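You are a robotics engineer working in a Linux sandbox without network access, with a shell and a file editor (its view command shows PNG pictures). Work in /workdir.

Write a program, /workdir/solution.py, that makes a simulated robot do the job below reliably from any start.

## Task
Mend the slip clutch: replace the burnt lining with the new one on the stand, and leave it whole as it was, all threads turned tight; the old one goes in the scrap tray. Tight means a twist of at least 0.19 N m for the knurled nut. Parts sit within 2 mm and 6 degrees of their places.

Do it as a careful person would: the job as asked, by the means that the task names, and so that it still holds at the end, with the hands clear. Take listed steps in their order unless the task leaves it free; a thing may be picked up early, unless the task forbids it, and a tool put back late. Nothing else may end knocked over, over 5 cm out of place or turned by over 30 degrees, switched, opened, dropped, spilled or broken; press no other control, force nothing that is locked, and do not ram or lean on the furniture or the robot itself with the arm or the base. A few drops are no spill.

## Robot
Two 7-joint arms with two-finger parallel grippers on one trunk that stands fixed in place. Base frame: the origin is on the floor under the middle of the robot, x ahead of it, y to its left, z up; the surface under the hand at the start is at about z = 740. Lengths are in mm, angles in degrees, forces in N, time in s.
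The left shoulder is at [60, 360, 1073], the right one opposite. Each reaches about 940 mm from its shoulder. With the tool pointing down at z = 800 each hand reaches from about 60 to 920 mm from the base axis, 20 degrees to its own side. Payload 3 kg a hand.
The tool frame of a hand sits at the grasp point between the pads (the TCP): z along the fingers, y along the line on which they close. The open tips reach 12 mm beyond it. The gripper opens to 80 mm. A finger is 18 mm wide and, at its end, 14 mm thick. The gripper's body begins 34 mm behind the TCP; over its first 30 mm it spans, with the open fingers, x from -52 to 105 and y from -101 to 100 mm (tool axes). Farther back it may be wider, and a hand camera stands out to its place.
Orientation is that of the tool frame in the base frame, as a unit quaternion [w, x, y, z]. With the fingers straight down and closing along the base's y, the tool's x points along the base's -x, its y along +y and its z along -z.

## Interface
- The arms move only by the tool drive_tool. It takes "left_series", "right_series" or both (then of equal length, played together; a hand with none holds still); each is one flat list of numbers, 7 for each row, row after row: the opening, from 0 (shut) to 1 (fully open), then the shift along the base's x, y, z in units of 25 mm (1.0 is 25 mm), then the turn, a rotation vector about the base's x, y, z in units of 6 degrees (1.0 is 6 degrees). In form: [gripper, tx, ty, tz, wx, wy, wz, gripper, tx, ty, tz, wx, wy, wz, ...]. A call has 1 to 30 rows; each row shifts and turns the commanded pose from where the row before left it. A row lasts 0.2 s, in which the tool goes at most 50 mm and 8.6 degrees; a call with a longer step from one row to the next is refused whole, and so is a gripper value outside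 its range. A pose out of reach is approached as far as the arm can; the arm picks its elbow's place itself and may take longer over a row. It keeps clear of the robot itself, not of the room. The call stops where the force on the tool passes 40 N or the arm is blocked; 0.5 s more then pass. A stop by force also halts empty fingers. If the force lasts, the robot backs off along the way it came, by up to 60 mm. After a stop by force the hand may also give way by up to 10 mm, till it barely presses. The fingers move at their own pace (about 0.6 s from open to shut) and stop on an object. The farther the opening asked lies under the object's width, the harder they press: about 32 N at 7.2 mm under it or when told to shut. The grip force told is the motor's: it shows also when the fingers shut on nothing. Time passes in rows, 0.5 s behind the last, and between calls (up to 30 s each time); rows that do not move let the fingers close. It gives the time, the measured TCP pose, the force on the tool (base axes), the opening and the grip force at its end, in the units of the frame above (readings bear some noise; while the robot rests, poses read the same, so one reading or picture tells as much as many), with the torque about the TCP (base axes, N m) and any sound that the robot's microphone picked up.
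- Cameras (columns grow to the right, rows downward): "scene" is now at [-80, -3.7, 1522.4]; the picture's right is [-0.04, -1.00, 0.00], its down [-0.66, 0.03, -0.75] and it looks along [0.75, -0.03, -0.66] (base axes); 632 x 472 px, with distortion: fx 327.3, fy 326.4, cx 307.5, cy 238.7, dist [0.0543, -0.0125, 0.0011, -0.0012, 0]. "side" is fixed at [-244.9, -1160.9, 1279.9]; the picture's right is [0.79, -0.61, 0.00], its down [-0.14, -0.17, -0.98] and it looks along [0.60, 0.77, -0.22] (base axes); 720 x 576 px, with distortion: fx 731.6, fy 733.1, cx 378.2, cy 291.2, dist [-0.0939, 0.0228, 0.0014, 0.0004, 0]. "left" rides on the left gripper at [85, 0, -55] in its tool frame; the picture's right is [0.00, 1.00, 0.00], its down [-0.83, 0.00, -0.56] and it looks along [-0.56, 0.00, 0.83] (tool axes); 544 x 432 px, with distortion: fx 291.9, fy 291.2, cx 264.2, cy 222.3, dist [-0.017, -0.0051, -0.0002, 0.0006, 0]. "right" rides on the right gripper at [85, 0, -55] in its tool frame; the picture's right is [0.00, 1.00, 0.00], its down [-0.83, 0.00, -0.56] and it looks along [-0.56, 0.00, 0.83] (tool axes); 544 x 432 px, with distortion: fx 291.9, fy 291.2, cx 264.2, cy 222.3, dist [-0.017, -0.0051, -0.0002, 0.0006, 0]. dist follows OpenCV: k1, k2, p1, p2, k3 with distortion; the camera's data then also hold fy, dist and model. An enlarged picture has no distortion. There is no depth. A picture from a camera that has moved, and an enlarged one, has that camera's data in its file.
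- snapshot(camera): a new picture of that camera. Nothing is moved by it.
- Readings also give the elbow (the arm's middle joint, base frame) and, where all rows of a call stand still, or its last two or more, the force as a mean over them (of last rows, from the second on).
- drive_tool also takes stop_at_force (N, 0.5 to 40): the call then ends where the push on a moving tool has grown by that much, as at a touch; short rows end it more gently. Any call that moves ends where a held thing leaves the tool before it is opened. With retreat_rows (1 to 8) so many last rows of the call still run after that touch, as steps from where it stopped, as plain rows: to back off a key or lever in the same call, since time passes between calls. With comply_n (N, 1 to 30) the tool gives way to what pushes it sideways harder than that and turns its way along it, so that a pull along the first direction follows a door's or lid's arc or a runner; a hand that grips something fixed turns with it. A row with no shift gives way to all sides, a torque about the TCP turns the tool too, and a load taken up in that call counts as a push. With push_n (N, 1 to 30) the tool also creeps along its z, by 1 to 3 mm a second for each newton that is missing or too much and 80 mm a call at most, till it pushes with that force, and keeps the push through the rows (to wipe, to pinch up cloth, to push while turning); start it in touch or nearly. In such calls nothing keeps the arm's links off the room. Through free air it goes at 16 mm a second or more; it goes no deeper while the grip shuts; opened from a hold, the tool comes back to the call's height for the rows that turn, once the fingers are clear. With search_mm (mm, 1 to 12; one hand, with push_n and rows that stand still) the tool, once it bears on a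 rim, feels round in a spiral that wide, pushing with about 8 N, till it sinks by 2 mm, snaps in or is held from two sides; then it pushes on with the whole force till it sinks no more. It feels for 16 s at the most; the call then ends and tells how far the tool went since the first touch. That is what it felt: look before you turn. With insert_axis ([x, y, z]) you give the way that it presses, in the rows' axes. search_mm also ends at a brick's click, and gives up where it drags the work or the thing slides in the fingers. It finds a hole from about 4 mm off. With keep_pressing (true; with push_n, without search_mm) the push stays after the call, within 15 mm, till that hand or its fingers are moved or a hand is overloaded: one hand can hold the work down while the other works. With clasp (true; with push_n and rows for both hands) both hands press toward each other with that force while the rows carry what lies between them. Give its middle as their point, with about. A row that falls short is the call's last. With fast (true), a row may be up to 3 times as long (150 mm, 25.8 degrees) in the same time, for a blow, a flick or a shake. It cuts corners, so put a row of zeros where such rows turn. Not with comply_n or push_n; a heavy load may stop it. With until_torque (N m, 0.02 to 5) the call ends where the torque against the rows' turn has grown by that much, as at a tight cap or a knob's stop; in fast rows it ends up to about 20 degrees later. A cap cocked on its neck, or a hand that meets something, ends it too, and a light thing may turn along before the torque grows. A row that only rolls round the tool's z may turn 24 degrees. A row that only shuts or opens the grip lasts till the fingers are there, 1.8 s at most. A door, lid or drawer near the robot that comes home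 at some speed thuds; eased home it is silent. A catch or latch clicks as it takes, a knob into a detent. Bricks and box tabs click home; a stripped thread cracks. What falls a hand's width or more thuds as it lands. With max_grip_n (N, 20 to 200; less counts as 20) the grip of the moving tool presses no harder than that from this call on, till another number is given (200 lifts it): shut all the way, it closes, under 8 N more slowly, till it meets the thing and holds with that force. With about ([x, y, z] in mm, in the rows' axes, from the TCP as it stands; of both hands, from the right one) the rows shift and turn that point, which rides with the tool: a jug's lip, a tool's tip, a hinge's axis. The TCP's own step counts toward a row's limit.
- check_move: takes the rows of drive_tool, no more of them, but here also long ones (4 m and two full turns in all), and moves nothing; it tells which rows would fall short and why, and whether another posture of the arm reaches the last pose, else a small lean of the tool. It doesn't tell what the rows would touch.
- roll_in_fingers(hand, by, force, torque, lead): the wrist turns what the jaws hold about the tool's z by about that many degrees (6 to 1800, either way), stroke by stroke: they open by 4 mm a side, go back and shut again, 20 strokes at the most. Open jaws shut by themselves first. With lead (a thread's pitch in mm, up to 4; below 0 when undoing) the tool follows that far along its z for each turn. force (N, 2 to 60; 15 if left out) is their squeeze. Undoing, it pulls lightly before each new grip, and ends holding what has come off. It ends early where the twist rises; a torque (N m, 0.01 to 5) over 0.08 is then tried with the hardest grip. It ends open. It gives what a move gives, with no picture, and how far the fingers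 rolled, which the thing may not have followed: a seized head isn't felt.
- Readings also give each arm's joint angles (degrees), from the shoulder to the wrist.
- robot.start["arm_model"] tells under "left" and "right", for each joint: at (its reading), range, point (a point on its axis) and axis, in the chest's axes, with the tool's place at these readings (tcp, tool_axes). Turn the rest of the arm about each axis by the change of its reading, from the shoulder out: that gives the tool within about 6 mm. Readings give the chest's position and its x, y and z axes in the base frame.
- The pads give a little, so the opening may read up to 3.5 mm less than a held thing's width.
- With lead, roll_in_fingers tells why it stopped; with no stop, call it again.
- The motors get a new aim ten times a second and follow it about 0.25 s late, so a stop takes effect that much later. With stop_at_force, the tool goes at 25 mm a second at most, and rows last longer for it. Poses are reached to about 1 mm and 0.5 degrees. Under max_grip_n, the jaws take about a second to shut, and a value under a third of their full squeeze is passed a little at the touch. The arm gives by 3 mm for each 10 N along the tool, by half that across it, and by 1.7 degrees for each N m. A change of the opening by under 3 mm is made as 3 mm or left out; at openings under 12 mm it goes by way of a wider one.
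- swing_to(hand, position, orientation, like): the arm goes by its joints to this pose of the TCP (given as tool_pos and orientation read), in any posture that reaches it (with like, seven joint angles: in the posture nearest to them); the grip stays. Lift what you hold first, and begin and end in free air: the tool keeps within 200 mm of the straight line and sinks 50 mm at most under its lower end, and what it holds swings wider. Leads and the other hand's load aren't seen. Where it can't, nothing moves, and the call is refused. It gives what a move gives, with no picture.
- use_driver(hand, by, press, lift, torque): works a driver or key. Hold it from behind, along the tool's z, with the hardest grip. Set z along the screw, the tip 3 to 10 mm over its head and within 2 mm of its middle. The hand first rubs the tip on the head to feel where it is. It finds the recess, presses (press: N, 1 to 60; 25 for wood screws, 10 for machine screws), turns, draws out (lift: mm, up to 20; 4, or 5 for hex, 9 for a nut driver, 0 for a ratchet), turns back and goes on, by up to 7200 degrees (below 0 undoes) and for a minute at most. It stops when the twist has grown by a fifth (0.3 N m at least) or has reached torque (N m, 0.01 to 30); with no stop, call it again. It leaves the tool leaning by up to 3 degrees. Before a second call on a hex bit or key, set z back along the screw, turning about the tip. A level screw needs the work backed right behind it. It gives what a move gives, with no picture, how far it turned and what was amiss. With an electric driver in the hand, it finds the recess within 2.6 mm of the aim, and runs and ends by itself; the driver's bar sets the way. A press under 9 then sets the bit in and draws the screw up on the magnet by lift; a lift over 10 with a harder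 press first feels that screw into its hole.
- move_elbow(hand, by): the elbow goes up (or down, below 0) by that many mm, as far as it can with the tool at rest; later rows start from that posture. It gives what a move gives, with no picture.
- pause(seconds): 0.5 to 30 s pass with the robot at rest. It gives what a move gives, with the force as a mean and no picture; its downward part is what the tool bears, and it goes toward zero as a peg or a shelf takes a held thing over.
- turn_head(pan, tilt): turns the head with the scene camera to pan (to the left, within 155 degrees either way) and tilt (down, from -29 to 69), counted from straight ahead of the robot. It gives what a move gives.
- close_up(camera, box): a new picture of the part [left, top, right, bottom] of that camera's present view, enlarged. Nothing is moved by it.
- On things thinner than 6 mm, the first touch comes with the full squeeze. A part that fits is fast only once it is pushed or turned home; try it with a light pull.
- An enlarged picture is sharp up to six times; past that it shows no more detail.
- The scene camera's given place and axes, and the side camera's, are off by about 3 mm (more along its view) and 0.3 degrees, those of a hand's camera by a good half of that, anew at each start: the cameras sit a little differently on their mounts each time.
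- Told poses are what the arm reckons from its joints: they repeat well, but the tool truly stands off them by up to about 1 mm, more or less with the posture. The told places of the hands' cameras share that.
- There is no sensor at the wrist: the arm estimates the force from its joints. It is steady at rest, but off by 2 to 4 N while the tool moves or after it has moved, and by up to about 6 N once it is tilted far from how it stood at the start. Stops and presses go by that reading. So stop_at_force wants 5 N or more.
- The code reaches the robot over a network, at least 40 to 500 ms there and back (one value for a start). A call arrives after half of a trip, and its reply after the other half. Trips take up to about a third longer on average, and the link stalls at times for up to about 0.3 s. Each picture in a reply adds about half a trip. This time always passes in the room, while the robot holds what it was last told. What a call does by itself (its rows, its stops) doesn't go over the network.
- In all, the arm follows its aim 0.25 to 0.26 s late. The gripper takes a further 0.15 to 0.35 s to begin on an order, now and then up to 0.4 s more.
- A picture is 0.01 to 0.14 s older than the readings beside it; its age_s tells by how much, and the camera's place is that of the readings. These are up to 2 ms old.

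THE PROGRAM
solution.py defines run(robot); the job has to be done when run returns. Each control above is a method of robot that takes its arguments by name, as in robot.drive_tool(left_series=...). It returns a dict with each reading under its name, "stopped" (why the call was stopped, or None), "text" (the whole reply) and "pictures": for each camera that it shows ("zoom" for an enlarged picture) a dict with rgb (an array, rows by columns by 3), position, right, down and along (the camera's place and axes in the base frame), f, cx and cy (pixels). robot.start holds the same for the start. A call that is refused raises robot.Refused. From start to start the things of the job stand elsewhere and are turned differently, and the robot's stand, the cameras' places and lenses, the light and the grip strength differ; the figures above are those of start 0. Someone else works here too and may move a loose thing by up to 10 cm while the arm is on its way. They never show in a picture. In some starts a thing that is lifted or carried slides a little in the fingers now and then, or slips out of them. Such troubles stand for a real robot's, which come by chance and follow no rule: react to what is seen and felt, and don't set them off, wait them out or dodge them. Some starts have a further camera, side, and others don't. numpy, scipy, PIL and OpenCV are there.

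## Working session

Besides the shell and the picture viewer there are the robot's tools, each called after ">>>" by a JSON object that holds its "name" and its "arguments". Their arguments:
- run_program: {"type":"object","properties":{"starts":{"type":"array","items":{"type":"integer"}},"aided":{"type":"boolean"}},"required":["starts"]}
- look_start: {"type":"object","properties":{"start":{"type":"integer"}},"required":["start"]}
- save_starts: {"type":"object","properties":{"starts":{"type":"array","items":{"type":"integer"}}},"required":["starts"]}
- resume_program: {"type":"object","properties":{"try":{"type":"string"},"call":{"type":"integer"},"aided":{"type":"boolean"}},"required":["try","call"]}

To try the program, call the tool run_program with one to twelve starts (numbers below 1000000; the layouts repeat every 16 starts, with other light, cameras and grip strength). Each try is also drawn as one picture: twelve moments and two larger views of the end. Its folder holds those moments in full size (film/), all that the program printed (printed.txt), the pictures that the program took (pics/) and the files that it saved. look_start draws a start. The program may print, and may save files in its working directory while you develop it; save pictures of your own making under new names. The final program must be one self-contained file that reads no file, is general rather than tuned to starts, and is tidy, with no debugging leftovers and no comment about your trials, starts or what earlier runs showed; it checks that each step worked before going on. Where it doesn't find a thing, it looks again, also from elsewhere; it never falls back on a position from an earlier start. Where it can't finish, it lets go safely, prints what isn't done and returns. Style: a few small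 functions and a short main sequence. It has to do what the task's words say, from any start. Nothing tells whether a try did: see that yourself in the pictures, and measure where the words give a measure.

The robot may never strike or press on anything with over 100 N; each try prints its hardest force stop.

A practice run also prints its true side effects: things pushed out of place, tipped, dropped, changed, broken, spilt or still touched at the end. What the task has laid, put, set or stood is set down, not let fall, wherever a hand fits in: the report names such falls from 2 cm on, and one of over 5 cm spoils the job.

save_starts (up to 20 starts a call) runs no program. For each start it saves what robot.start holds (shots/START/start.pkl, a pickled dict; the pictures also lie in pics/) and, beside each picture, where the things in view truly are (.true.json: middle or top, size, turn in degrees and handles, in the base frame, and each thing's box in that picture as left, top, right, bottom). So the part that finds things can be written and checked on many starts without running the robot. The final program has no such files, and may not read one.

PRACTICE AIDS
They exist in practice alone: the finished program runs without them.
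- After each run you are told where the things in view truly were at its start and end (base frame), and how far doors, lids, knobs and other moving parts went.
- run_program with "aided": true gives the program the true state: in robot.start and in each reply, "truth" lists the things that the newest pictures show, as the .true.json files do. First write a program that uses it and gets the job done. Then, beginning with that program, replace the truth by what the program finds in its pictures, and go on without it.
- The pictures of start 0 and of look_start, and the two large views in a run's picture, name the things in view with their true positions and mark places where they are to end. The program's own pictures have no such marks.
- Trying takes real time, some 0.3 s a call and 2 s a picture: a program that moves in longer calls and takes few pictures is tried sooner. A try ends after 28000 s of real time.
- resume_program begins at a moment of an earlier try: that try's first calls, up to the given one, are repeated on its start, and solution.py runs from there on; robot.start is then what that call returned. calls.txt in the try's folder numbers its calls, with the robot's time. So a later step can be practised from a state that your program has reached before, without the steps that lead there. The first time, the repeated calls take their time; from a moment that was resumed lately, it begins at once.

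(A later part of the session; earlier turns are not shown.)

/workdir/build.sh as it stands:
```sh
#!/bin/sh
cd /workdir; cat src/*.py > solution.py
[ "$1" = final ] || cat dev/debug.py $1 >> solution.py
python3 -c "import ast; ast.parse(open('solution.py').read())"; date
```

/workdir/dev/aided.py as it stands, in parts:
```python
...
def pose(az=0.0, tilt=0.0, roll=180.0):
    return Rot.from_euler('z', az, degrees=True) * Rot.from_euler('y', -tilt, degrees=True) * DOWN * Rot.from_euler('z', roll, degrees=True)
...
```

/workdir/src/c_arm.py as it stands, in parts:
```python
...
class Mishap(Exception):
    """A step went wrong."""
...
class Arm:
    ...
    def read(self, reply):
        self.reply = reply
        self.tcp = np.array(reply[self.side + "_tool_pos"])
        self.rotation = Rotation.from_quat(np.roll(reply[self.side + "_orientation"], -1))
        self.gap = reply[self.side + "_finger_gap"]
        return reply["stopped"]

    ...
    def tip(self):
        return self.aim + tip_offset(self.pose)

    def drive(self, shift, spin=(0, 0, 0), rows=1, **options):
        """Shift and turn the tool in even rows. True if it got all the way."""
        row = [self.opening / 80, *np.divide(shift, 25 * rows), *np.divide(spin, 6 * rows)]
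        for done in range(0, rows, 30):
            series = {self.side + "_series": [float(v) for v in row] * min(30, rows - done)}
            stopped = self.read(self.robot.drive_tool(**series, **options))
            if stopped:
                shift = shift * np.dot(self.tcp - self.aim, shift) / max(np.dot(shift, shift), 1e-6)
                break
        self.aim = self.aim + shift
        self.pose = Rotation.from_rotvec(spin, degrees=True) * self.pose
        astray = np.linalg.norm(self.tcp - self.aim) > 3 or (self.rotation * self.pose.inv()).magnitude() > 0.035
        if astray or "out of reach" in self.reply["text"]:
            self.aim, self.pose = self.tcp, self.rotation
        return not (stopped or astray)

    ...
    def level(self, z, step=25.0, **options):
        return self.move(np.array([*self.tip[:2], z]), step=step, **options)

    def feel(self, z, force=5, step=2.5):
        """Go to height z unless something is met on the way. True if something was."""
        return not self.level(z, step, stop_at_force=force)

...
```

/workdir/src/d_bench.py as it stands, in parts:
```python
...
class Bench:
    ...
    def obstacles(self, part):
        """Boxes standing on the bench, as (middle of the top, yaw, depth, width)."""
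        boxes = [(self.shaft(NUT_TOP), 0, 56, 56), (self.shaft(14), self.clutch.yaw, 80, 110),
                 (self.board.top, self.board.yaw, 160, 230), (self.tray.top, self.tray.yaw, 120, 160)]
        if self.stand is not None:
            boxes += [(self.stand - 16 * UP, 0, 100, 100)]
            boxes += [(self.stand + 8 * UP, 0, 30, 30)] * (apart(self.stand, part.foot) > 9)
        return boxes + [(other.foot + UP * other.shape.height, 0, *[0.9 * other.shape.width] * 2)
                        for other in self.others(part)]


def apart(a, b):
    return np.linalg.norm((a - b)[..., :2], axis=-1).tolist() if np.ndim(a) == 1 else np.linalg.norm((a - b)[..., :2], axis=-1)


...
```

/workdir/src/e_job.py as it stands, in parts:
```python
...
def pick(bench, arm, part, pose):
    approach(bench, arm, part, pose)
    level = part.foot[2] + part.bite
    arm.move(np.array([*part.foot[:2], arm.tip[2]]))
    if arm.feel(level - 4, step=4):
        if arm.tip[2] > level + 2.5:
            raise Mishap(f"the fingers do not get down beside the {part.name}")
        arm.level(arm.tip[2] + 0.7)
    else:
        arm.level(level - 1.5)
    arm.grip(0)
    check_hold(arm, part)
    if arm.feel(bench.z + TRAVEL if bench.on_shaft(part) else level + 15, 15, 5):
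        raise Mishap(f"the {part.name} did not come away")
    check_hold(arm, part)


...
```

```bash
cd /workdir && ls runs | tail -8 && grep -v "pic \| T " runs/009_start5/log.txt | sed -n '30,175p' | cut -c1-150
```

```text
003_start0
004_start0
005_start0
006_start0
007_start0
008_start0
009_start11
009_start5
 21   39   refine 37 <[790.15  50.34 863.78] yaw -0.0 s 0.80 lean [-0. -0.]> rough 0.82
 21   39   right_colour -> True
 21   39  inspect -> True
 22   41  . l [790.5  50.3 873.6] (-0,0) gap 0.0 f [-1.5, 0.9, 1.2] [  14   63   20   48  -19   71 -151] 
 23   42  . l [790.5  50.3 873.8] (-0,0) gap 0.0 f [-1.5, 0.9, 1.3] [  14   63   20   48  -19   71 -151] 
 24   44  . l [790.6  50.4 863.9] (-0,0) gap 0.0 f [-0.5, 0.1, 1.2] [  14   64   20   48  -19   70 -151] STOP
 25   46  . l [790.3  50.1 879.8] (-0,0) gap 0.0 f [0.1, -0.1, 1.1] [  14   63   20   48  -19   72 -151] 
 25   46 UNSCREW 
 26   47  . l [790.4  49.6 880.2] (-0,0) gap 51.6 f [-0.5, -0.5, 1.1] [  14   63   20   48  -19   72 -151] 
 27   48  . l [790.3  50.  853.4] (-0,0) gap 51.6 f [-1.4, -1.7, 1.7] [  14   65   20   49  -19   69 -151] 
 28  120  . l [789.9  50.4 857.7] (-100,0) gap 56.9 f [-1.8, -2.5, 0.1] [ 29  63 -12  49  11  69  99] 
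 28  120  >> ['fingers rolled: -980.0', 'strokes: 6']
 29  124  . l [789.5  50.  858.2] (-0,0) gap 56.9 f [-0.6, -1.1, 0.7] [  11   65   25   49  -24   70 -150] 
 30  125  . l [789.5  50.3 857.7] (0,0) gap 56.9 f [0.4, -1.0, 0.4] [  11   65   24   49  -23   70 -149] 
 31  195  . l [789.7  51.1 862.2] (-100,1) gap 57.4 f [-2.0, -0.8, -0.5] [ 28  63 -10  48  10  70 100] 
 31  195  >> ['fingers rolled: -980.0', 'strokes: 6']
 32  199  . l [789.2  50.6 862.4] (-0,1) gap 57.4 f [-2.5, -1.7, 1.6] [  11   65   26   48  -24   71 -150] 
 33  200  . l [789.9  50.5 862.3] (0,0) gap 57.4 f [-0.3, 0.3, -0.2] [  11   65   25   49  -24   70 -149] 
 34  226  . l [789.6  50.2 867.7] (-100,0) gap 37.0 f [-1.0, -1.5, -1.7] [ 28  62 -11  50  10  69  99] STOP
 34  226  >> ['fingers rolled: -440.0', 'strokes: 3', 'stopped: it has come off its thread and is still held']
 35  227  . l [789.6  50.4 868.4] (-100,0) gap 37.0 f [-0.4, -1.5, -2.5] [ 28  62 -11  50  10  69  99] 
 36  228  . l [789.5  50.3 881.4] (-100,0) gap 37.0 f [-2.6, -2.0, -2.8] [ 28  61 -11  50  10  70 100] 
 36  228  PUT  left knurled nut [815.1 356.4 755. ] (0,0)
 37  232   . l [789.5  50.7 881.9] (1,0) gap 37.0 f [-1.3, -0.9, 0.3] [  11   63   25   49  -23   72 -149] 
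 38  235   . l [814.8 356.2 881.5] (0,0) gap 37.0 f [-1.5, -0.2, -1.6] [ -16   52   24   70  -21   63 -170] 
 39  236   . l [814.8 355.7 780.9] (0,0) gap 37.0 f [-1.6, 0.5, -0.4] [ -14   61   22   69  -24   54 -169] 
 40  240   . l [815.  356.1 758.8] (0,0) gap 37.0 f [-0.4, -1.3, 0.6] [ -14   63   22   67  -24   53 -169] STOP
 41  241   . l [815.  356.  758.8] (0,0) gap 47.9 f [-0.7, -1.2, 1.0] [ -14   64   22   67  -24   53 -169] 
 42  242    . l [814.8 356.8 795.7] (0,0) gap 47.9 f [1.1, -0.3, -0.5] [ -15   59   22   69  -24   56 -169] 
 43  242    refine 37 <[815.75 355.74 770.65] yaw 0.0 s 0.84 lean [-0. -0.]> rough 0.81
 43  242    right_colour -> True
 43  242   inspect -> True
 43  242 PARK  keyed washer
 43  242  PICK  left keyed washer (-0,45)
 44  244   . l [814.6 356.3 880.1] (0,0) gap 50.9 f [-1.3, -1.3, 0.4] [ -16   52   24   70  -22   62 -170] 
 45  247   . l [790.3  50.1 880.5] (0,45) gap 50.9 f [-0.2, -1.3, -1.1] [ 29  45 -10  88 -65  11 -95] 
 46  247    refine 39 <[790.29  50.61 847.34] yaw -0.0 s 0.97 lean [0. 0.]> rough 0.97
 46  247    right_colour -> True
 46  247   inspect -> True
 47  249   . l [789.9  50.2 880.5] (0,45) gap 50.9 f [-1.8, -2.2, 0.5] [ 29  45 -10  89 -64  11 -95] 
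 48  252   . l [789.4  49.7 836.3] (0,45) gap 50.9 f [-0.2, -1.6, -0.2] [ 31  51 -14  86 -68   8 -88] 
 49  253   . l [789.3  49.8 838.8] (0,45) gap 50.9 f [-0.5, -0.9, -0.7] [ 31  50 -14  86 -68   8 -89] 
 50  255   . l [789.4  49.8 838.9] (0,45) gap 38.4 f [-0.3, -1.0, -0.8] [ 31  50 -14  86 -68   8 -89] 
 51  257   . l [789.8  50.6 880.4] (0,45) gap 38.4 f [-2.3, -0.7, -1.9] [ 28  45 -10  89 -65  11 -95] 
 51  257  PUT  left keyed washer [815.1 280.4 755. ] (-0,45)
 52  260   . l [814.4 278.9 880.5] (0,45) gap 38.4 f [0.4, -2.2, 0.8] [  12   43  -16   95  -71   -8 -101] 
 53  261   . l [814.3 279.5 772.9] (0,45) gap 38.4 f [0.0, -1.3, -1.3] [ 30  65 -42  89 -54 -24 -94] 
 54  264   . l [814.1 279.5 754.2] (0,45) gap 38.4 f [-1.2, -0.5, 0.2] [ 31  68 -43  87 -51 -25 -95] STOP
 55  266   . l [814.1 279.7 754.2] (0,45) gap 50.4 f [-1.0, -0.2, -0.1] [ 31  68 -43  87 -51 -25 -95] 
 56  267    . l [814.4 279.4 787.1] (0,45) gap 50.4 f [1.2, -1.4, -2.1] [ 30  63 -41  90 -57 -23 -94] 
 57  267    refine 39 <[815.18 279.24 761.01] yaw -0.0 s 0.99 lean [0. 0.]> rough 0.95
 57  267    right_colour -> True
 57  267   inspect -> True
 57  267 PARK  spring
 57  267  PICK  left spring (-0,45)
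 58  269   . l [814.4 279.5 880.8] (0,45) gap 42.4 f [0.5, -3.0, -0.3] [  10   42  -14   95  -74   -6 -100] 
 59  272   . l [790.3  50.7 881. ] (0,45) gap 42.4 f [-1.6, -0.5, -0.8] [ 26  45  -7  88 -67  13 -95] 
 60  272    refine 31.5 <[790.35  50.05 840.63] yaw 0.0 s 0.81 lean [-0. -0.]> rough 0.94
 60  272    right_colour -> True
 60  272   inspect -> True
 61  273   . l [789.6  49.2 881.5] (0,45) gap 42.4 f [-0.7, 0.2, -0.3] [ 26  45  -7  88 -67  12 -94] 
 62  277   . l [790.   49.4 821.1] (0,45) gap 42.4 f [-1.0, -1.4, 1.1] [ 29  52 -11  84 -72   9 -86] 
 63  278   . l [789.3  49.5 823.2] (0,45) gap 42.4 f [-1.0, -0.5, -1.1] [ 29  52 -11  84 -72   9 -86] 
 64  279   . l [789.4  49.7 823.1] (0,45) gap 30.8 f [-1.3, 0.1, -0.6] [ 29  52 -11  84 -72   9 -86] 
 65  282   . l [789.8  49.8 879.4] (0,45) gap 30.8 f [-0.3, -1.6, -2.0] [ 26  45  -7  88 -67  12 -94] 
 65  282  PUT  left spring [815.1 204.4 755. ] (-0,45)
 66  284   . l [813.9 203.6 879.9] (0,45) gap 30.8 f [-0.2, -3.8, -1.0] [ 16  43 -11  93 -72   0 -97] 
 67  286   . l [813.9 203.5 780.9] (0,45) gap 30.8 f [-1.2, -1.5, -1.0] [ 34  64 -40  81 -77 -16 -69] 
 68  289   . l [814.6 203.9 760.3] (0,45) gap 30.8 f [-0.1, -1.6, 1.2] [ 36  69 -45  79 -71 -19 -69] STOP
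 69  291   . l [814.5 203.9 760.3] (0,45) gap 42.8 f [-0.3, -1.8, 1.2] [ 36  69 -45  79 -71 -19 -69] 
 70  292    . l [814.1 204.1 804.2] (0,45) gap 42.8 f [-0.6, 0.5, -0.8] [ 28  57 -30  83 -82 -10 -73] 
 71  292    refine 31.5 <[815.25 203.38 778.32] yaw -0.0 s 0.96 lean [-0. -0.]> rough 0.93
 71  292    right_colour -> True
 71  292   inspect -> True
 71  292 PARK  pressure plate
 71  292  PICK  left pressure plate (-0,45)
 72  294   . l [814.1 203.9 879.6] (0,45) gap 60.8 f [-0.4, -1.4, -0.4] [ 15  43 -11  93 -72   0 -98] 
 73  296   . l [789.5  50.2 880.4] (0,45) gap 60.8 f [-0.7, 0.0, -0.9] [ 26  45  -6  88 -68  13 -94] 
 74  296    refine 50 <[789.98  50.13 817.45] yaw -80.2 s 0.65 lean [ 0. -0.]> rough 0.67
 74  296    right_colour -> True
 74  296   inspect -> True
 75  298   . l [789.4  50.  880.4] (0,45) gap 60.8 f [-0.3, -0.2, -1.1] [ 26  45  -6  88 -68  13 -94] 
 76  302   . l [788.8  49.2 804.4] (0,45) gap 60.8 f [0.1, -0.3, -0.4] [ 29  54 -12  82 -74   9 -83] 
 77  303   . l [788.8  49.3 807. ] (0,45) gap 60.8 f [-0.9, 0.2, -2.5] [ 29  54 -12  83 -74   9 -83] 
 78  305   . l [788.9  49.8 806.8] (0,45) gap 49.7 f [-1.2, -0.2, -1.4] [ 29  54 -12  83 -74   9 -83] 
 79  309   . l [789.5  49.6 880.9] (0,45) gap 49.7 f [-0.2, -2.3, -4.0] [ 26  45  -6  88 -68  13 -94] 
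 79  309  PUT  left pressure plate [749.1 356.4 755. ] (-0,45)
 80  312   . l [749.  355.  880.9] (0,45) gap 49.7 f [-1.4, -1.9, 0.1] [ -10   35    5   98 -138   -3  -48] 
 81  314   . l [749.1 356.  773. ] (0,45) gap 49.7 f [-0.4, -0.8, -0.6] [ -20   48   18   95 -150    8  -44] 
 82  316   . l [749.4 355.8 753.8] (0,45) gap 49.7 f [-0.1, -1.3, 0.3] [ -20   51   18   94 -151    9  -44] STOP
 83  318   . l [749.3 355.7 753.9] (0,45) gap 60.7 f [-0.8, -1.6, -0.5] [ -20   51   18   94 -151    9  -44] 
 84  319    . l [748.4 354.9 788.1] (0,45) gap 60.7 f [0.6, -1.0, -1.0] [ -19   46   16   96 -148    6  -45] 
 85  319    refine 50 <[750.36 355.58 762.33] yaw -0.3 s 0.98 lean [0. 0.]> rough 0.96
 85  319    right_colour -> True
 85  319   inspect -> True
 85  319 PARK  upper lining
 85  319  PICK  left upper lining (-0,45)
 86  321   . l [748.8 354.6 880.6] (0,45) gap 57.7 f [-0.4, -0.5, -0.3] [ -10   35    5   99 -136   -3  -50] 
 87  324   . l [789.6  49.7 880.8] (0,45) gap 57.7 f [-1.9, -0.4, -1.2] [ 25  45  -6  88 -68  13 -94] 
 88  324    refine 47 <[790.45  49.95 809.81] yaw -0.0 s 0.73 lean [-0.  0.]> rough 0.71
 88  324    right_colour -> True
 88  324   inspect -> True
 89  326   . l [790.1  49.3 880.9] (0,45) gap 57.7 f [-0.4, 0.5, -0.5] [ 25  45  -6  88 -68  13 -94] 
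 90  331   . l [790.5  48.7 802.5] (0,45) gap 57.8 f [-0.5, -1.4, 4.5] [ 29  55 -11  82 -75   9 -83] 
 91  332   . l [790.1  48.4 802.7] (0,45) gap 57.8 f [-1.0, -2.4, 1.5] [ 29  55 -11  82 -74   9 -83] 
 92  338   . l [789.3  47.2 802.8] (0,45) gap 51.4 f [-1.5, -4.1, 1.5] [ 29  55 -11  82 -75   9 -83] 
 92  338   !! Mishap('the upper lining is not in the fingers')
 92  338 CRASH Traceback (most recent call last):
  File "solution.py", line 778, in run
    try: _run(w)
         ~~~~^^^
  File "solution.py", line 706, in run
    park(bench, part)
    ~~~~^^^^^^^^^^^^^
  File "solution.py", line 738, in g
    try: r = f(*a, **k)
             ~^^^^^^^^^
  File "solution.py", line 587, in park
    pick(bench, arm, part, pose)
    ~~~~^^^^^^^^^^^^^^^^^^^^^^^^
  File "solution.py", line 738, in g
    try: r = f(*a, **k)
             ~^^^^^^^^^
  File "solution.py", line 564, in pick
    check_hold(arm, part)
    ~~~~~~~~~~^^^^^^^^^^^
  File "solution.py", line 541, in check_hold
    raise Mishap(f"the {part.name} is not in the fingers")
<run_path>.Mishap: the upper lining is not in the fingers

 93  341 . r [ 599.4 -429.8  960.3] (-10,0) gap 80.0 f [0.8, -0.3, -0.5] [ -18    6   11  126   -2   47 -176] 
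 96  341 END cpu 2.94073502
```

```bash
cd /workdir && python3 - <<'E'
import re
p='src/c_arm.py'; s=open(p).read()
s=s.replace("astray = np.linalg.norm(self.tcp - self.aim) > 3 or (self.rotation * self.pose.inv()).magnitude() > 0.035",
"astray = np.linalg.norm(self.tcp - self.aim) > 5 or (self.rotation * self.pose.inv()).magnitude() > 0.05")
open(p,'w').write(s)
p='src/e_job.py'; s=open(p).read()
s=s.replace("""    if arm.feel(level - 4, step=4):
        if arm.tip[2] > level + 2.5:
            raise Mishap(f"the fingers do not get down beside the {part.name}")
        arm.level(arm.tip[2] + 0.7)
    else:
        arm.level(level - 1.5)
""","""    arm.feel(level - 7)
    if arm.tip[2] > level + 2.5:
        raise Mishap(f"the fingers do not get down beside the {part.name}")
    arm.level(max(arm.tip[2] + 0.8, level - 0.5))
""")
open(p,'w').write(s)
p='src/d_bench.py'; s=open(p).read()
s=s.replace("return np.linalg.norm((a - b)[..., :2], axis=-1).tolist() if np.ndim(a) == 1 else np.linalg.norm((a - b)[..., :2], axis=-1)","return np.linalg.norm((a - b)[..., :2], axis=-1)")
s=s.replace("* (apart(self.stand, part.foot) > 9)","* int(apart(self.stand, part.foot) > 9)")
open(p,'w').write(s)
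E
./build.sh
```

```text
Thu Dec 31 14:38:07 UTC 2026
```

>>> {"name": "run_program", "arguments": {"starts": [5,11,2], "aided": true}}

```text
start 5: the program ran to its end; ended at 684 s after 284 calls; force stops 0; side effects: cl washer is still touched; picture: runs/010_start5/film.png
truly, at the start (base frame, mm): lining middle [907.0, -169.0, 769.0], turned -67.0 degrees; clutch sprocket middle [790.0, 50.0, 800.0], turned -90.0 degrees; lining middle [790.0, 50.0, 807.0], turned -90.0 degrees; pressure plate middle [790.0, 50.0, 814.0], turned -90.0 degrees; clutch spring middle [790.0, 50.0, 830.0], turned -90.0 degrees; keyed washer middle [790.0, 50.0, 845.0], turned -90.0 degrees; knurled nut middle [790.0, 50.0, 857.0], turned -90.0 degrees; burnt lining middle [790.0, 50.0, 793.0], turned -90.0 degrees; scrap tray top [680.0, -210.0, 744.0], turned -90.0 degrees; scrap tray middle [680.0, -210.0, 760.0], turned -90.0 degrees; ribbed board middle [760.0, 280.0, 747.0], turned -90.0 degrees
truly, at the end (base frame, mm): lining middle [790.0, 50.0, 793.0], turned -65.0 degrees; clutch sprocket middle [790.0, 50.0, 800.0], turned -89.0 degrees; lining middle [790.0, 50.0, 807.0], turned -90.0 degrees; pressure plate middle [790.0, 50.0, 814.0], turned -90.0 degrees; clutch spring middle [790.0, 51.0, 830.0], turned -90.0 degrees; keyed washer middle [795.0, 91.0, 884.0], turned -91.0 degrees; knurled nut middle [814.0, 360.0, 763.0], turned 69.0 degrees; burnt lining middle [680.0, -209.0, 747.0], turned -89.0 degrees; scrap tray top [680.0, -210.0, 744.0], turned -90.0 degrees; ribbed board middle [760.0, 286.0, 747.0], turned -90.0 degrees; scrap tray middle [680.0, -210.0, 760.0], turned -90.0 degrees; stand middle [907.0, -169.0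, 757.0], turned -67.0 degrees; slip clutch leaflet middle [1116.0, -41.0, 873.0], turned -87.0 degrees
crash Mishap('the left hand did not get over [790.  50.]')

start 11: the program ran to its end; ended at 477 s after 177 calls; force stops 0; side effects: none; picture: runs/010_start11/film.png
truly, at the start (base frame, mm): lining middle [810.0, -21.0, 769.0], turned -86.0 degrees; clutch sprocket middle [790.0, 200.0, 800.0], turned -90.0 degrees; lining middle [790.0, 200.0, 807.0], turned -90.0 degrees; pressure plate middle [790.0, 200.0, 814.0], turned -90.0 degrees; clutch spring middle [790.0, 200.0, 830.0], turned -90.0 degrees; keyed washer middle [790.0, 200.0, 845.0], turned -90.0 degrees; knurled nut middle [790.0, 200.0, 857.0], turned -90.0 degrees; burnt lining middle [790.0, 200.0, 793.0], turned -90.0 degrees; scrap tray top [680.0, -60.0, 744.0], turned -90.0 degrees; scrap tray middle [680.0, -60.0, 760.0], turned -90.0 degrees; ribbed board middle [760.0, 430.0, 747.0], turned -90.0 degrees
truly, at the end (base frame, mm): lining middle [635.0, 167.0, 743.0], turned -100.0 degrees; clutch sprocket middle [747.0, 352.0, 759.0], turned -91.0 degrees; lining middle [747.0, 427.0, 758.0], turned -90.0 degrees; pressure plate middle [747.0, 503.0, 759.0], turned -90.0 degrees; clutch spring middle [813.0, 352.0, 767.0], turned -90.0 degrees; keyed washer middle [813.0, 429.0, 758.0], turned -90.0 degrees; knurled nut middle [813.0, 505.0, 763.0], turned 121.0 degrees; burnt lining middle [682.0, -58.0, 747.0], turned -85.0 degrees; scrap tray top [680.0, -60.0, 744.0], turned -90.0 degrees; scrap tray middle [680.0, -60.0, 760.0], turned -90.0 degrees; stand middle [810.0, -21.0, 757.0], turned -86.0 degrees; ribbed board middle [760.0,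 432.0, 747.0], turned -90.0 degrees; slip clutch leaflet middle [1070.0, 196.0, 873.0], turned -101.0 degrees
crash Mishap('the new lining is not in the fingers')

start 2: the program ran to its end; ended at 379 s after 57 calls; force stops 0; side effects: none; picture: runs/010_start2/film.png
truly, at the start (base frame, mm): lining middle [762.0, -13.0, 769.0], turned -91.0 degrees; clutch sprocket middle [790.0, 100.0, 800.0], turned -90.0 degrees; lining middle [790.0, 100.0, 807.0], turned -90.0 degrees; pressure plate middle [790.0, 100.0, 814.0], turned -90.0 degrees; clutch spring middle [790.0, 100.0, 830.0], turned -90.0 degrees; keyed washer middle [790.0, 100.0, 845.0], turned -90.0 degrees; knurled nut middle [790.0, 100.0, 857.0], turned -90.0 degrees; burnt lining middle [790.0, 100.0, 793.0], turned -90.0 degrees; scrap tray top [680.0, -160.0, 744.0], turned -90.0 degrees; scrap tray middle [680.0, -160.0, 760.0], turned -90.0 degrees; stand middle [762.0, -13.0, 757.0], turned -91.0 degrees; ribbed board middle [760.0, 330.0, 747.0], turned -90.0 degrees
truly, at the end (base frame, mm): lining middle [762.0, -13.0, 769.0], turned -91.0 degrees; clutch sprocket middle [790.0, 100.0, 800.0], turned -90.0 degrees; lining middle [790.0, 100.0, 807.0], turned -90.0 degrees; pressure plate middle [790.0, 100.0, 814.0], turned -90.0 degrees; clutch spring middle [790.0, 100.0, 830.0], turned -90.0 degrees; keyed washer middle [790.0, 100.0, 845.0], turned -90.0 degrees; knurled nut middle [790.0, 100.0, 867.0], turned 0.0 degrees; burnt lining middle [790.0, 100.0, 793.0], turned -90.0 degrees; scrap tray top [680.0, -160.0, 744.0], turned -90.0 degrees; stand middle [762.0, -13.0, 757.0], turned -91.0 degrees; ribbed board middle [760.0, 330.0,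 747.0], turned -90.0 degrees; scrap tray middle [680.0, -160.0, 760.0], turned -90.0 degrees; slip clutch leaflet middle [1096.0, 36.0, 873.0], turned -82.0 degrees
crash Mishap('the nut does not come off')
```

```bash
cd /workdir; grep -v "pic \|right_colour" runs/010_start2/log.txt | sed -n '/UNSCREW/,$p' | cut -c1-140 | head -50; echo; grep -v "pic \|right_colour" runs/010_start11/log.txt | sed -n '/SCRAP/,$p' | cut -c1-150 | head -120
```

```text
 35   64 UNSCREW 
 36   66  . l [791.1 101.2 881.7] (0,0) gap 52.5 f [-0.2, 1.0, -0.6] [   5   57   25   60  -23   67 -151] 
 37   67  . l [791.2 101.4 854.5] (0,0) gap 52.5 f [0.6, 1.5, 0.9] [   5   59   25   60  -23   65 -151] 
 38  137  . l [790.   99.5 859.4] (-90,0) gap 57.0 f [1.3, 1.5, 0.0] [ 28  57 -14  62  13  63 104] 
 38  137  >> ['fingers rolled: -990.0', 'strokes: 6']
 38  137  T knurled nut (790.0, 100.0, 862.0) 180.0 0
 39  141  . l [790.2  99.8 859.2] (-0,0) gap 57.0 f [1.1, 1.4, 0.7] [   3   60   28   61  -27   66 -150] 
 40  142  . l [791.  101.  859.6] (0,0) gap 57.0 f [0.8, 1.3, 0.6] [   3   60   28   60  -27   66 -150] 
 41  213  . l [790.1  99.5 863.5] (-90,0) gap 57.0 f [1.1, 0.7, -1.3] [ 27  56 -13  61  12  64 105] 
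 41  213  >> ['fingers rolled: -990.0', 'strokes: 6']
 41  213  T knurled nut (790.0, 100.0, 866.0) 90.0 0
 42  217  . l [789.9  99.2 863.1] (-0,0) gap 57.0 f [0.3, 1.8, 0.6] [   3   60   29   60  -27   66 -150] 
 43  218  . l [790.4 100.1 863.8] (0,0) gap 57.0 f [0.1, 1.8, 1.1] [   3   60   29   60  -27   66 -150] 
 44  253  . l [788.1  99.1 866.2] (-153,0) gap 57.0 f [1.1, 0.6, -0.6] [22 55 -4 63  3 62 46] STOP
 44  253  >> ['fingers rolled: -386.0', 'strokes: 4', 'stopped: the twist at the wrist rose to the torque asked for']
 44  253  T knurled nut (790.0, 100.0, 867.0) 0.0 0
 45  256  . l [788.4  99.  866.1] (-0,0) gap 57.0 f [0.7, 1.5, 0.0] [   3   58   29   62  -27   65 -150] 
 46  257  . l [790.4 101.  866.1] (0,0) gap 57.0 f [0.5, 0.5, -0.4] [   3   59   29   60  -27   66 -150] 
 47  294  . l [790.2 100.1 868.4] (-153,0) gap 56.8 f [1.5, 1.2, 0.6] [22 56 -3 61  3 64 45] STOP
 47  294  >> ['fingers rolled: -386.0', 'strokes: 4', 'stopped: the twist at the wrist rose to the torque asked for']
 47  294  T knurled nut (790.0, 100.0, 867.0) 1.0 0
 48  297  . l [789.8 100.7 867.7] (-0,0) gap 56.8 f [1.4, 1.4, 0.5] [   3   59   29   60  -26   67 -151] 
 49  298  . l [790.  100.5 868. ] (-0,0) gap 56.8 f [1.1, 1.4, 0.3] [   3   59   28   61  -26   66 -150] 
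 50  334  . l [790.6 100.5 869.7] (-152,0) gap 56.5 f [0.4, 1.1, 0.4] [22 56 -4 60  4 64 46] STOP
 50  334  >> ['fingers rolled: -386.0', 'strokes: 4', 'stopped: the twist at the wrist rose to the torque asked for']
 51  338  . l [790.2  99.9 869.9] (-0,0) gap 56.5 f [1.3, 1.6, 0.3] [   3   59   28   60  -26   67 -150] 
 52  339  . l [790.3 100.1 870.1] (0,0) gap 56.5 f [1.4, 1.7, 0.2] [   3   59   28   60  -26   67 -150] 
 53  374  . l [790.3 100.3 871.7] (-152,0) gap 56.5 f [1.3, 0.9, 0.9] [22 55 -4 61  4 64 46] STOP
 53  374  >> ['fingers rolled: -386.0', 'strokes: 4', 'stopped: the twist at the wrist rose to the torque asked for']
 53  374  !! Mishap('the nut does not come off')
 53  374 CRASH Traceback (most recent call last):
  File "solution.py", line 776, in run
    try: _run(w)
         ~~~~^^^
  File "solution.py", line 702, in run
    unscrew(bench)
    ~~~~~~~^^^^^^^
  File "solution.py", line 736, in g
    try: r = f(*a, **k)
             ~^^^^^^^^^
  File "solution.py", line 679, in unscrew
    raise Mishap("the nut does not come off")
<run_path>.Mishap: the nut does not come off

 54  377 . r [ 599.6 -430.3  960.4] (-10,0) gap 80.0 f [0.0, 0.1, 0.2] [  -3    6   -5  126    0   48 -178] 
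 57  377 END cpu 1.9325801990000002

131  397 SCRAP  burnt lining
131  397  PICK  right burnt lining (-6,5)
132  399   . l [680.  140.3 882.8] (0,45) gap 58.0 f [-0.3, 3.0, 0.4] [  12   27    4  114 -109   13  -60] 
133  401   . l [599.6 428.9 961.8] (10,0) gap 58.0 f [0.2, 1.9, -0.5] [ -36    7   29  126   -4   48 -174] 
134  406   . r [678.  140.7 883.7] (-6,5) gap 58.0 f [1.0, -0.7, 0.0] [  35   58    8   56  -12   64 -130] 
135  407    . r [678.  140.3 790.1] (-6,5) gap 58.0 f [0.6, -0.1, -0.8] [  35   66    8   54  -13   57 -129] 
136  407    refine 47 <[679.64 139.56 744.93] yaw -0.0 s 0.91 lean [ 0. -0.]> rough 0.83
136  407   inspect -> True
137  408   . r [677.4 141.  789.7] (-6,5) gap 58.0 f [0.3, -0.1, -0.3] [  35   66    8   54  -13   57 -129] 
138  414   . r [677.7 140.9 740.9] (-6,5) gap 58.0 f [0.0, -0.1, 0.0] [  36   73    8   49  -13   55 -129] STOP
139  414   . r [678.  140.8 741.9] (-6,5) gap 58.0 f [1.1, -0.1, -0.7] [  36   73    8   49  -13   55 -129] 
140  416   . r [678.1 140.8 741.8] (-6,5) gap 46.0 f [1.1, 0.0, -0.6] [  36   73    8   49  -13   55 -129] 
141  418   . r [677.6 140.5 753.5] (-6,5) gap 46.0 f [0.3, -0.6, -1.1] [  36   71    8   51  -13   55 -129] 
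141  418   T burnt lining (680.0, 140.0, 755.0) -91.0 0
141  418  PUT  right burnt lining [681.4 -59.5 744. ] (-0,5)
142  420   . r [677.8 140.6 882.2] (-6,5) gap 46.0 f [0.6, 0.0, -1.5] [  34   58   10   56  -13   64 -129] 
142  420   T burnt lining (680.0, 140.0, 883.0) -91.0 0
143  421   . r [678.5 -58.  882.2] (0,5) gap 46.0 f [0.2, -0.2, -0.6] [  17   34   10   98  -12   44 -147] 
143  421   T burnt lining (681.0, -58.0, 883.0) -85.0 0
144  423   . r [679.7 -57.9 761.8] (0,5) gap 46.0 f [1.1, -1.1, -0.6] [  18   47    8   96  -15   34 -144] 
144  423   T burnt lining (682.0, -58.0, 763.0) -85.0 0
145  426   . r [679.8 -58.3 745.9] (0,5) gap 46.0 f [0.9, -1.1, -1.0] [  18   49    8   95  -16   32 -144] STOP
145  426   T burnt lining (682.0, -58.0, 747.0) -85.0 0
146  427   . r [679.9 -58.3 745.9] (0,5) gap 58.0 f [0.9, -1.1, -0.6] [  18   49    8   94  -16   32 -144] 
147  428    . r [679.6 -58.7 788.4] (0,5) gap 58.0 f [0.3, -0.1, -0.1] [  17   44   10   97  -15   36 -144] 
148  428    refine 47 <[681.63 -58.36 749.01] yaw 0.0 s 0.96 lean [ 0. -0.]> rough 0.92
148  428   inspect -> True
148  428 PARK  new lining
148  428  PICK  right new lining (9,10)
149  430   . r [679.2 -59.  882.6] (0,5) gap 58.0 f [1.3, 0.3, -1.5] [  15   34   13   98  -13   44 -146] 
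150  432   . r [808.4 -20.  882.8] (9,10) gap 58.0 f [0.1, -0.8, -0.3] [  18   61   13   52  -16   58 -158] 
151  434    . r [808.2 -19.7 796.3] (9,10) gap 58.0 f [0.3, -0.3, 0.6] [  19   70   12   49  -17   53 -158] 
152  434    refine 47 <[810.09 -21.09 771.3 ] yaw 0.0 s 0.90 lean [-0. -0.]> rough 0.88
152  434   inspect -> True
153  435   . r [808.2 -20.  796.2] (9,10) gap 58.0 f [0.6, -0.8, 0.7] [  19   70   12   49  -17   52 -158] 
154  439   . r [808.4 -20.3 757.9] (9,10) gap 58.0 f [0.8, -0.2, 0.5] [  19   75   12   44  -18   52 -158] 
155  440   . r [808.2 -20.5 763.5] (9,10) gap 58.0 f [0.7, 0.1, -1.2] [  19   74   12   46  -18   52 -158] 
156  441   . r [808.3 -20.3 764. ] (9,10) gap 46.5 f [1.0, -0.6, -0.9] [  19   74   12   46  -18   52 -158] 
156  441   T lining (810.0, -20.0, 769.0) -86.0 0
157  443   . r [808.2 -20.  780. ] (9,10) gap 46.5 f [0.1, -0.5, -0.9] [  19   72   12   48  -18   52 -158] 
157  443   T lining (810.0, -20.0, 785.0) -86.0 0
157  443  meeting_place -> [679.5 139.9 740.9]
157  443  PUT  right new lining [679.5 139.9 740.9] (-6,10)
158  445   . r [808.1 -20.6 882.1] (9,10) gap 46.5 f [0.2, 0.4, -0.6] [  18   61   14   52  -17   58 -158] 
158  445   T lining (810.0, -20.0, 887.0) -86.0 0
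159  447   . r [677.4 140.4 883.1] (-6,10) gap 46.5 f [1.3, -0.3, -0.1] [  35   54    9   63  -17   57 -126] 
159  447   T lining (679.0, 140.0, 888.0) -101.0 0
160  449   . r [677.7 141.3 759.3] (-6,10) gap 46.5 f [0.5, 0.3, -1.1] [  36   67    8   58  -19   49 -124] 
160  449   T lining (680.0, 141.0, 764.0) -101.0 0
161  451   . r [677.6 140.7 741.3] (-6,10) gap 46.5 f [0.6, -1.0, -0.8] [  36   70    8   56  -19   48 -124] STOP
161  451   T lining (680.0, 140.0, 746.0) -101.0 0
162  452   . r [677.7 140.6 741.3] (-6,10) gap 58.5 f [0.4, -1.1, -0.8] [  36   70    8   56  -19   48 -124] 
162  452   T lining (680.0, 140.0, 743.0) -101.0 0
163  453    . r [677.  141.  787.9] (-6,10) gap 58.5 f [-0.4, -0.8, -0.8] [  35   64    8   61  -19   50 -124] 
164  453    refine 47 <[680.47 140.19 746.66] yaw 0.0 s 0.92 lean [ 0. -0.]> rough 0.94
164  453   inspect -> True
164  453 MOUNT  new lining
164  453  PICK  left new lining (-0,45)
165  456   . r [677.4 140.9 882.9] (-6,10) gap 58.5 f [-0.3, -0.4, -0.4] [  34   55   10   63  -18   57 -126] 
166  460   . r [ 596.9 -428.5  961.8] (-10,0) gap 58.5 f [-0.4, -0.6, 0.4] [ -11    6    3  127    0   47 -178] 
167  462   . l [681.6 140.  883.2] (0,45) gap 58.0 f [0.1, 2.0, 1.2] [  17   27   -1  113 -109   12  -59] 
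168  464    . l [681.  139.6 789.5] (0,45) gap 58.0 f [-0.4, 1.1, 2.1] [  14   38    3  108 -126   17  -42] 
169  464    refine 47 <[679.6  139.87 748.03] yaw -0.0 s 0.93 lean [0. 0.]> rough 0.97
169  464   inspect -> True
170  465   . l [679.8 139.3 789.3] (0,45) gap 58.0 f [-0.4, 1.0, 2.1] [  14   38    3  108 -126   17  -42] 
171  470   . l [679.5 138.9 741.1] (0,45) gap 58.2 f [-0.2, 2.8, 2.6] [  13   45    5  105 -132   20  -37] STOP
171  470   T lining (635.0, 167.0, 743.0) -100.0 0
172  471   . l [679.6 138.7 742.4] (0,45) gap 58.0 f [-1.1, 2.7, 1.4] [  13   45    5  105 -132   20  -37] 
173  473   . l [679.6 138.7 742.3] (0,45) gap 0.0 f [-1.1, 2.5, 1.4] [  13   45    5  105 -132   20  -37] 
173  473   !! Mishap('the new lining is not in the fingers')
173  473 CRASH Traceback (most recent call last):
  File "solution.py", line 776, in run
    try: _run(w)
         ~~~~^^^
  File "solution.py", line 711, in run
    mount(bench, part)
    ~~~~~^^^^^^^^^^^^^
  File "solution.py", line 736, in g
    try: r = f(*a, **k)
             ~^^^^^^^^^
  File "solution.py", line 643, in mount
    pick(bench, arm, part, pose)
    ~~~~^^^^^^^^^^^^^^^^^^^^^^^^
  File "solution.py", line 736, in g
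    try: r = f(*a, **k)
             ~^^^^^^^^^
  File "solution.py", line 562, in pick
    check_hold(arm, part)
    ~~~~~~~~~~^^^^^^^^^^^
  File "solution.py", line 541, in check_hold
    raise Mishap(f"the {part.name} is not in the fingers")
<run_path>.Mishap: the new lining is not in the fingers

174  476 . r [ 597.  -428.5  961.6] (-10,0) gap 58.5 f [0.4, -0.4, -1.3] [ -11    6    3  127   -1   47 -177] 
177  476 END cpu 5.6045119979999996
```

```bash
cd /workdir && grep -v "pic \|right_colour" runs/010_start5/log.txt | sed -n '/MOUNT  new/,$p' | cut -c1-130 | awk '/MOUNT|line_up|STOP|refine|!!|>>/ || NR>190' | head -130
```

```text
164  471 MOUNT  new lining
169  482    refine 47 <[659.15 -11.75 746.1 ] yaw -0.0 s 0.98 lean [ 0. -0.]> rough 0.97
171  489   . l [658.3 -12.1 739.3] (-0,45) gap 58.1 f [-1.0, -1.8, 0.0] [  33   50   -2   96 -105   22  -49] STOP
177  498   refine 47 <[789.52  50.12 886.17] yaw -0.0 s 0.96 lean [-0.1 -1. ]> rough 0.92
177  498   refine 12 <[790.29  49.87 862.01] yaw -0.0 s 0.96 lean [0. 0.]> rough 0.87
179  502  line_up -> 739.7
180  502   refine 47 <[789.22  49.33 860.61] yaw 0.0 s 0.96 lean [ 0.  -1.1]> rough 0.93
180  502   refine 12 <[790.26  49.95 862.01] yaw -0.0 s 0.88 lean [-0. -0.]> rough 0.91
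181  504  line_up -> 739.6
183  512  . l [790.2  50.2 790.1] (0,45) gap 46.4 f [1.0, -1.3, 2.4] [ 23  56  -3  80 -84  13 -79] STOP
186  515   refine 47 <[790.83  49.61 796.38] yaw -0.0 s 0.74 lean [-0. -0.]> rough 0.69
186  515 MOUNT  sprocket
189  519    refine 60 <[749.08 203.58 762.13] yaw -0.3 s 0.99 lean [-0.  0.]> rough 0.94
191  526   . l [748.2 203.1 753.9] (0,45) gap 71.4 f [-1.2, -2.1, 0.8] [   7   50    3   93 -132   11  -43] STOP
197  534   refine 60 <[789.89  49.69 887.91] yaw -0.3 s 0.96 lean [-0.3 -0.3]> rough 0.92
197  534   refine 12 <[790.29  49.73 862.  ] yaw -0.0 s 0.86 lean [ 0. -0.]> rough 0.92
199  538  line_up -> 740.4
200  538   refine 60 <[789.61  48.72 861.81] yaw -0.3 s 0.97 lean [-0.2 -0.4]> rough 0.92
200  538   refine 12 <[790.32  49.95 862.01] yaw -0.0 s 0.80 lean [-0. -0.]> rough 0.87
201  540  line_up -> 740.4
203  548  . l [789.9  50.5 795.9] (0,45) gap 59.2 f [-0.9, -1.0, 1.8] [ 24  55  -5  81 -82  13 -80] STOP
206  551   refine 60 <[790.58  49.95 803.33] yaw 0.5 s 0.79 lean [0. 0.]> rough 0.74
206  551 MOUNT  upper lining
209  555    refine 47 <[748.19 279.94 760.89] yaw -0.0 s 0.94 lean [-0.  0.]> rough 0.91
211  561   . l [747.4 280.  754.3] (-0,45) gap 58.1 f [0.1, -1.8, 2.0] [  -7   49   12   95 -144   11  -41] STOP
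217  569   refine 47 <[789.93  50.15 885.51] yaw -0.0 s 0.92 lean [-0.2 -0.8]> rough 0.91
217  569   refine 12 <[790.29  50.06 862.  ] yaw -0.0 s 0.92 lean [ 0. -0.]> rough 0.92
219  574  line_up -> 739.8
220  574   refine 47 <[789.57  50.06 860.18] yaw -0.0 s 0.96 lean [-0.3 -0.7]> rough 0.91
220  574   refine 12 <[790.38  50.07 862.  ] yaw -0.0 s 0.84 lean [-0. -0.]> rough 0.91
221  576  line_up -> 739.8
223  583  . l [789.3  50.4 804.1] (0,45) gap 46.1 f [-0.5, -1.2, 1.1] [ 24  54  -5  82 -82  12 -80] STOP
226  586   refine 47 <[790.37  49.94 809.79] yaw -0.0 s 0.76 lean [-0.  0.]> rough 0.70
226  586 MOUNT  pressure plate
229  590    refine 50 <[748.47 361.07 762.35] yaw -0.7 s 0.99 lean [0. 0.]> rough 0.95
231  596   . l [747.8 361.1 754.2] (-0,45) gap 61.1 f [0.9, 0.0, 2.2] [ -22   51   20   95 -152   10  -45] STOP
237  605   refine 50 <[789.8   49.07 887.07] yaw -0.6 s 0.97 lean [-0.2  0.5]> rough 0.91
237  605   refine 12 <[790.51  50.   862.01] yaw -0.0 s 0.93 lean [0. 0.]> rough 0.91
239  610  line_up -> 740.7
240  610   refine 50 <[789.64  49.17 861.92] yaw 0.3 s 0.97 lean [0.  0.3]> rough 0.93
240  610   refine 12 <[790.2   49.87 862.01] yaw -0.0 s 0.83 lean [-0. -0.]> rough 0.90
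241  612  line_up -> 740.7
243  618  . l [789.3  49.7 809.9] (0,45) gap 49.6 f [0.3, -0.5, 0.2] [ 25  53  -6  82 -80  12 -81] STOP
246  621   refine 50 <[790.08  49.5  817.19] yaw -84.6 s 0.67 lean [ 0. -0.]> rough 0.69
246  621 MOUNT  spring
249  625    refine 31.5 <[814.8  207.13 778.2 ] yaw -0.0 s 0.94 lean [-0. -0.]> rough 0.94
257  640   refine 31.5 <[789.96  49.02 896.49] yaw -0.0 s 0.86 lean [-1.  -2.5]> rough 0.92
257  640   refine 12 <[790.33  49.66 862.01] yaw -0.0 s 0.96 lean [ 0. -0.]> rough 0.88
259  644  line_up -> 747.4
260  644   refine 31.5 <[789.4   48.97 878.37] yaw -0.0 s 0.87 lean [-0.7 -0.4]> rough 0.92
260  644   refine 12 <[790.27  49.91 862.01] yaw -0.0 s 0.80 lean [-0. -0.]> rough 0.88
261  645  line_up -> 747.2
262  648  . l [788.7  50.3 849.2] (-0,43) gap 30.8 f [2.5, -4.6, -1.7] [ 22  48  -1  86 -70  15 -95] STOP
264  650   refine 31.5 <[789.71  49.92 878.95] yaw -0.0 s 0.88 lean [-0.3  0.8]> rough 0.92
264  650   refine 12 <[790.41  49.77 862.01] yaw -0.0 s 0.83 lean [-0. -0.]> rough 0.91
265  652  line_up -> 747.7
266  654  . l [789.1  50.9 850. ] (0,43) gap 30.8 f [-0.2, 0.1, -0.8] [ 22  48  -1  86 -69  15 -96] 
266  654  T clutch spring (790.0, 51.0, 855.0) -90.0 3
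267  658  . l [789.4  50.8 825.7] (0,43) gap 30.8 f [-1.6, -0.5, 2.4] [ 23  51  -3  84 -71  14 -92] STOP
267  658  T clutch spring (790.0, 51.0, 831.0) -90.0 3
268  659  . l [789.4  50.8 825.7] (0,43) gap 42.8 f [-1.6, -0.1, 2.1] [ 23  51  -3  84 -71  14 -92] 
268  659  T clutch spring (790.0, 51.0, 830.0) -90.0 0
269  660  . l [789.1  51.2 880. ] (0,43) gap 42.8 f [-0.7, -1.4, -0.8] [ 21  45   1  88 -67  17 -99] 
270  660   refine 31.5 <[790.66  50.16 840.28] yaw 0.0 s 0.78 lean [-0.  0.]> rough 0.94
270  660  inspect -> True
270  660 MOUNT  keyed washer
270  660  PICK  left keyed washer (-0,45)
271  663   . l [813.3 279.1 880.8] (-0,45) gap 49.8 f [-0.1, -2.5, -0.7] [  9  43 -12  94 -81  -6 -94] 
272  665    . l [813.7 279.9 787.1] (-0,45) gap 49.8 f [0.6, -0.3, -2.5] [   3   54   -3   80 -121   -1  -57] 
273  665    refine 39 <[814.39 284.82 760.91] yaw -0.3 s 0.99 lean [0. 0.]> rough 0.96
273  665   inspect -> True
274  667   . l [813.8 285.  786.5] (-0,45) gap 49.8 f [-1.5, -1.0, 0.3] [   2   55   -3   79 -122   -2  -57] 
275  671   . l [814.  284.8 754.2] (-0,45) gap 49.8 f [1.0, -2.0, -0.3] [  -1   59    2   77 -126    1  -55] STOP
276  672   . l [812.9 284.9 755.3] (-0,45) gap 49.8 f [1.2, -2.1, -0.9] [  -1   58    2   77 -127    1  -54] 
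277  674   . l [813.  284.9 755.2] (-0,45) gap 38.3 f [1.3, -1.9, -1.0] [  -1   58    2   77 -127    1  -54] 
278  675   . l [813.5 285.  769.9] (-0,45) gap 38.3 f [-0.4, -1.1, -2.9] [   0   57    0   78 -124    0  -56] 
278  675   T keyed washer (815.0, 285.0, 773.0) -91.0 0
279  678  . l [813.7 284.8 882.1] (-0,45) gap 38.3 f [-1.0, -2.2, -1.1] [ 28  52 -41  82 -99 -22 -57] 
279  678  T keyed washer (815.0, 285.0, 885.0) -91.0 0
280  680  . l [794.1  90.7 881.3] (-0,45) gap 38.3 f [-0.1, -1.4, -1.1] [  42   69  -44   45 -153  -33   20] 
280  680  >> ['left hand out of reach, approached as far as the arm can: row 6 (row 6: joint 6 at its end (1 is at the shoulder); 
280  680  T keyed washer (795.0, 91.0, 884.0) -91.0 0
280  680  !! Mishap('the left hand did not get over [790.  50.]')
280  680 CRASH Traceback (most recent call last):
  File "solution.py", line 776, in run
    try: _run(w)
         ~~~~^^^
  File "solution.py", line 711, in run
    mount(bench, part)
    ~~~~~^^^^^^^^^^^^^
  File "solution.py", line 736, in g
    try: r = f(*a, **k)
             ~^^^^^^^^^
  File "solution.py", line 644, in mount
    travel(bench, arm, bench.shaft(0), pose)
    ~~~~~~^^^^^^^^^^^^^^^^^^^^^^^^^^^^^^^^^^
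  File "solution.py", line 436, in travel
    raise Mishap(f"the {arm.side} hand did not get over {np.round(place[:2])}")
<run_path>.Mishap: the left hand did not get over [790.  50.]

281  682 . r [ 598.1 -428.9  958.9] (-10,0) gap 58.3 f [-0.1, -0.6, -2.3] [ -16    6    9  126   -1   47 -177] 
284  682 END cpu 9.682043197
```

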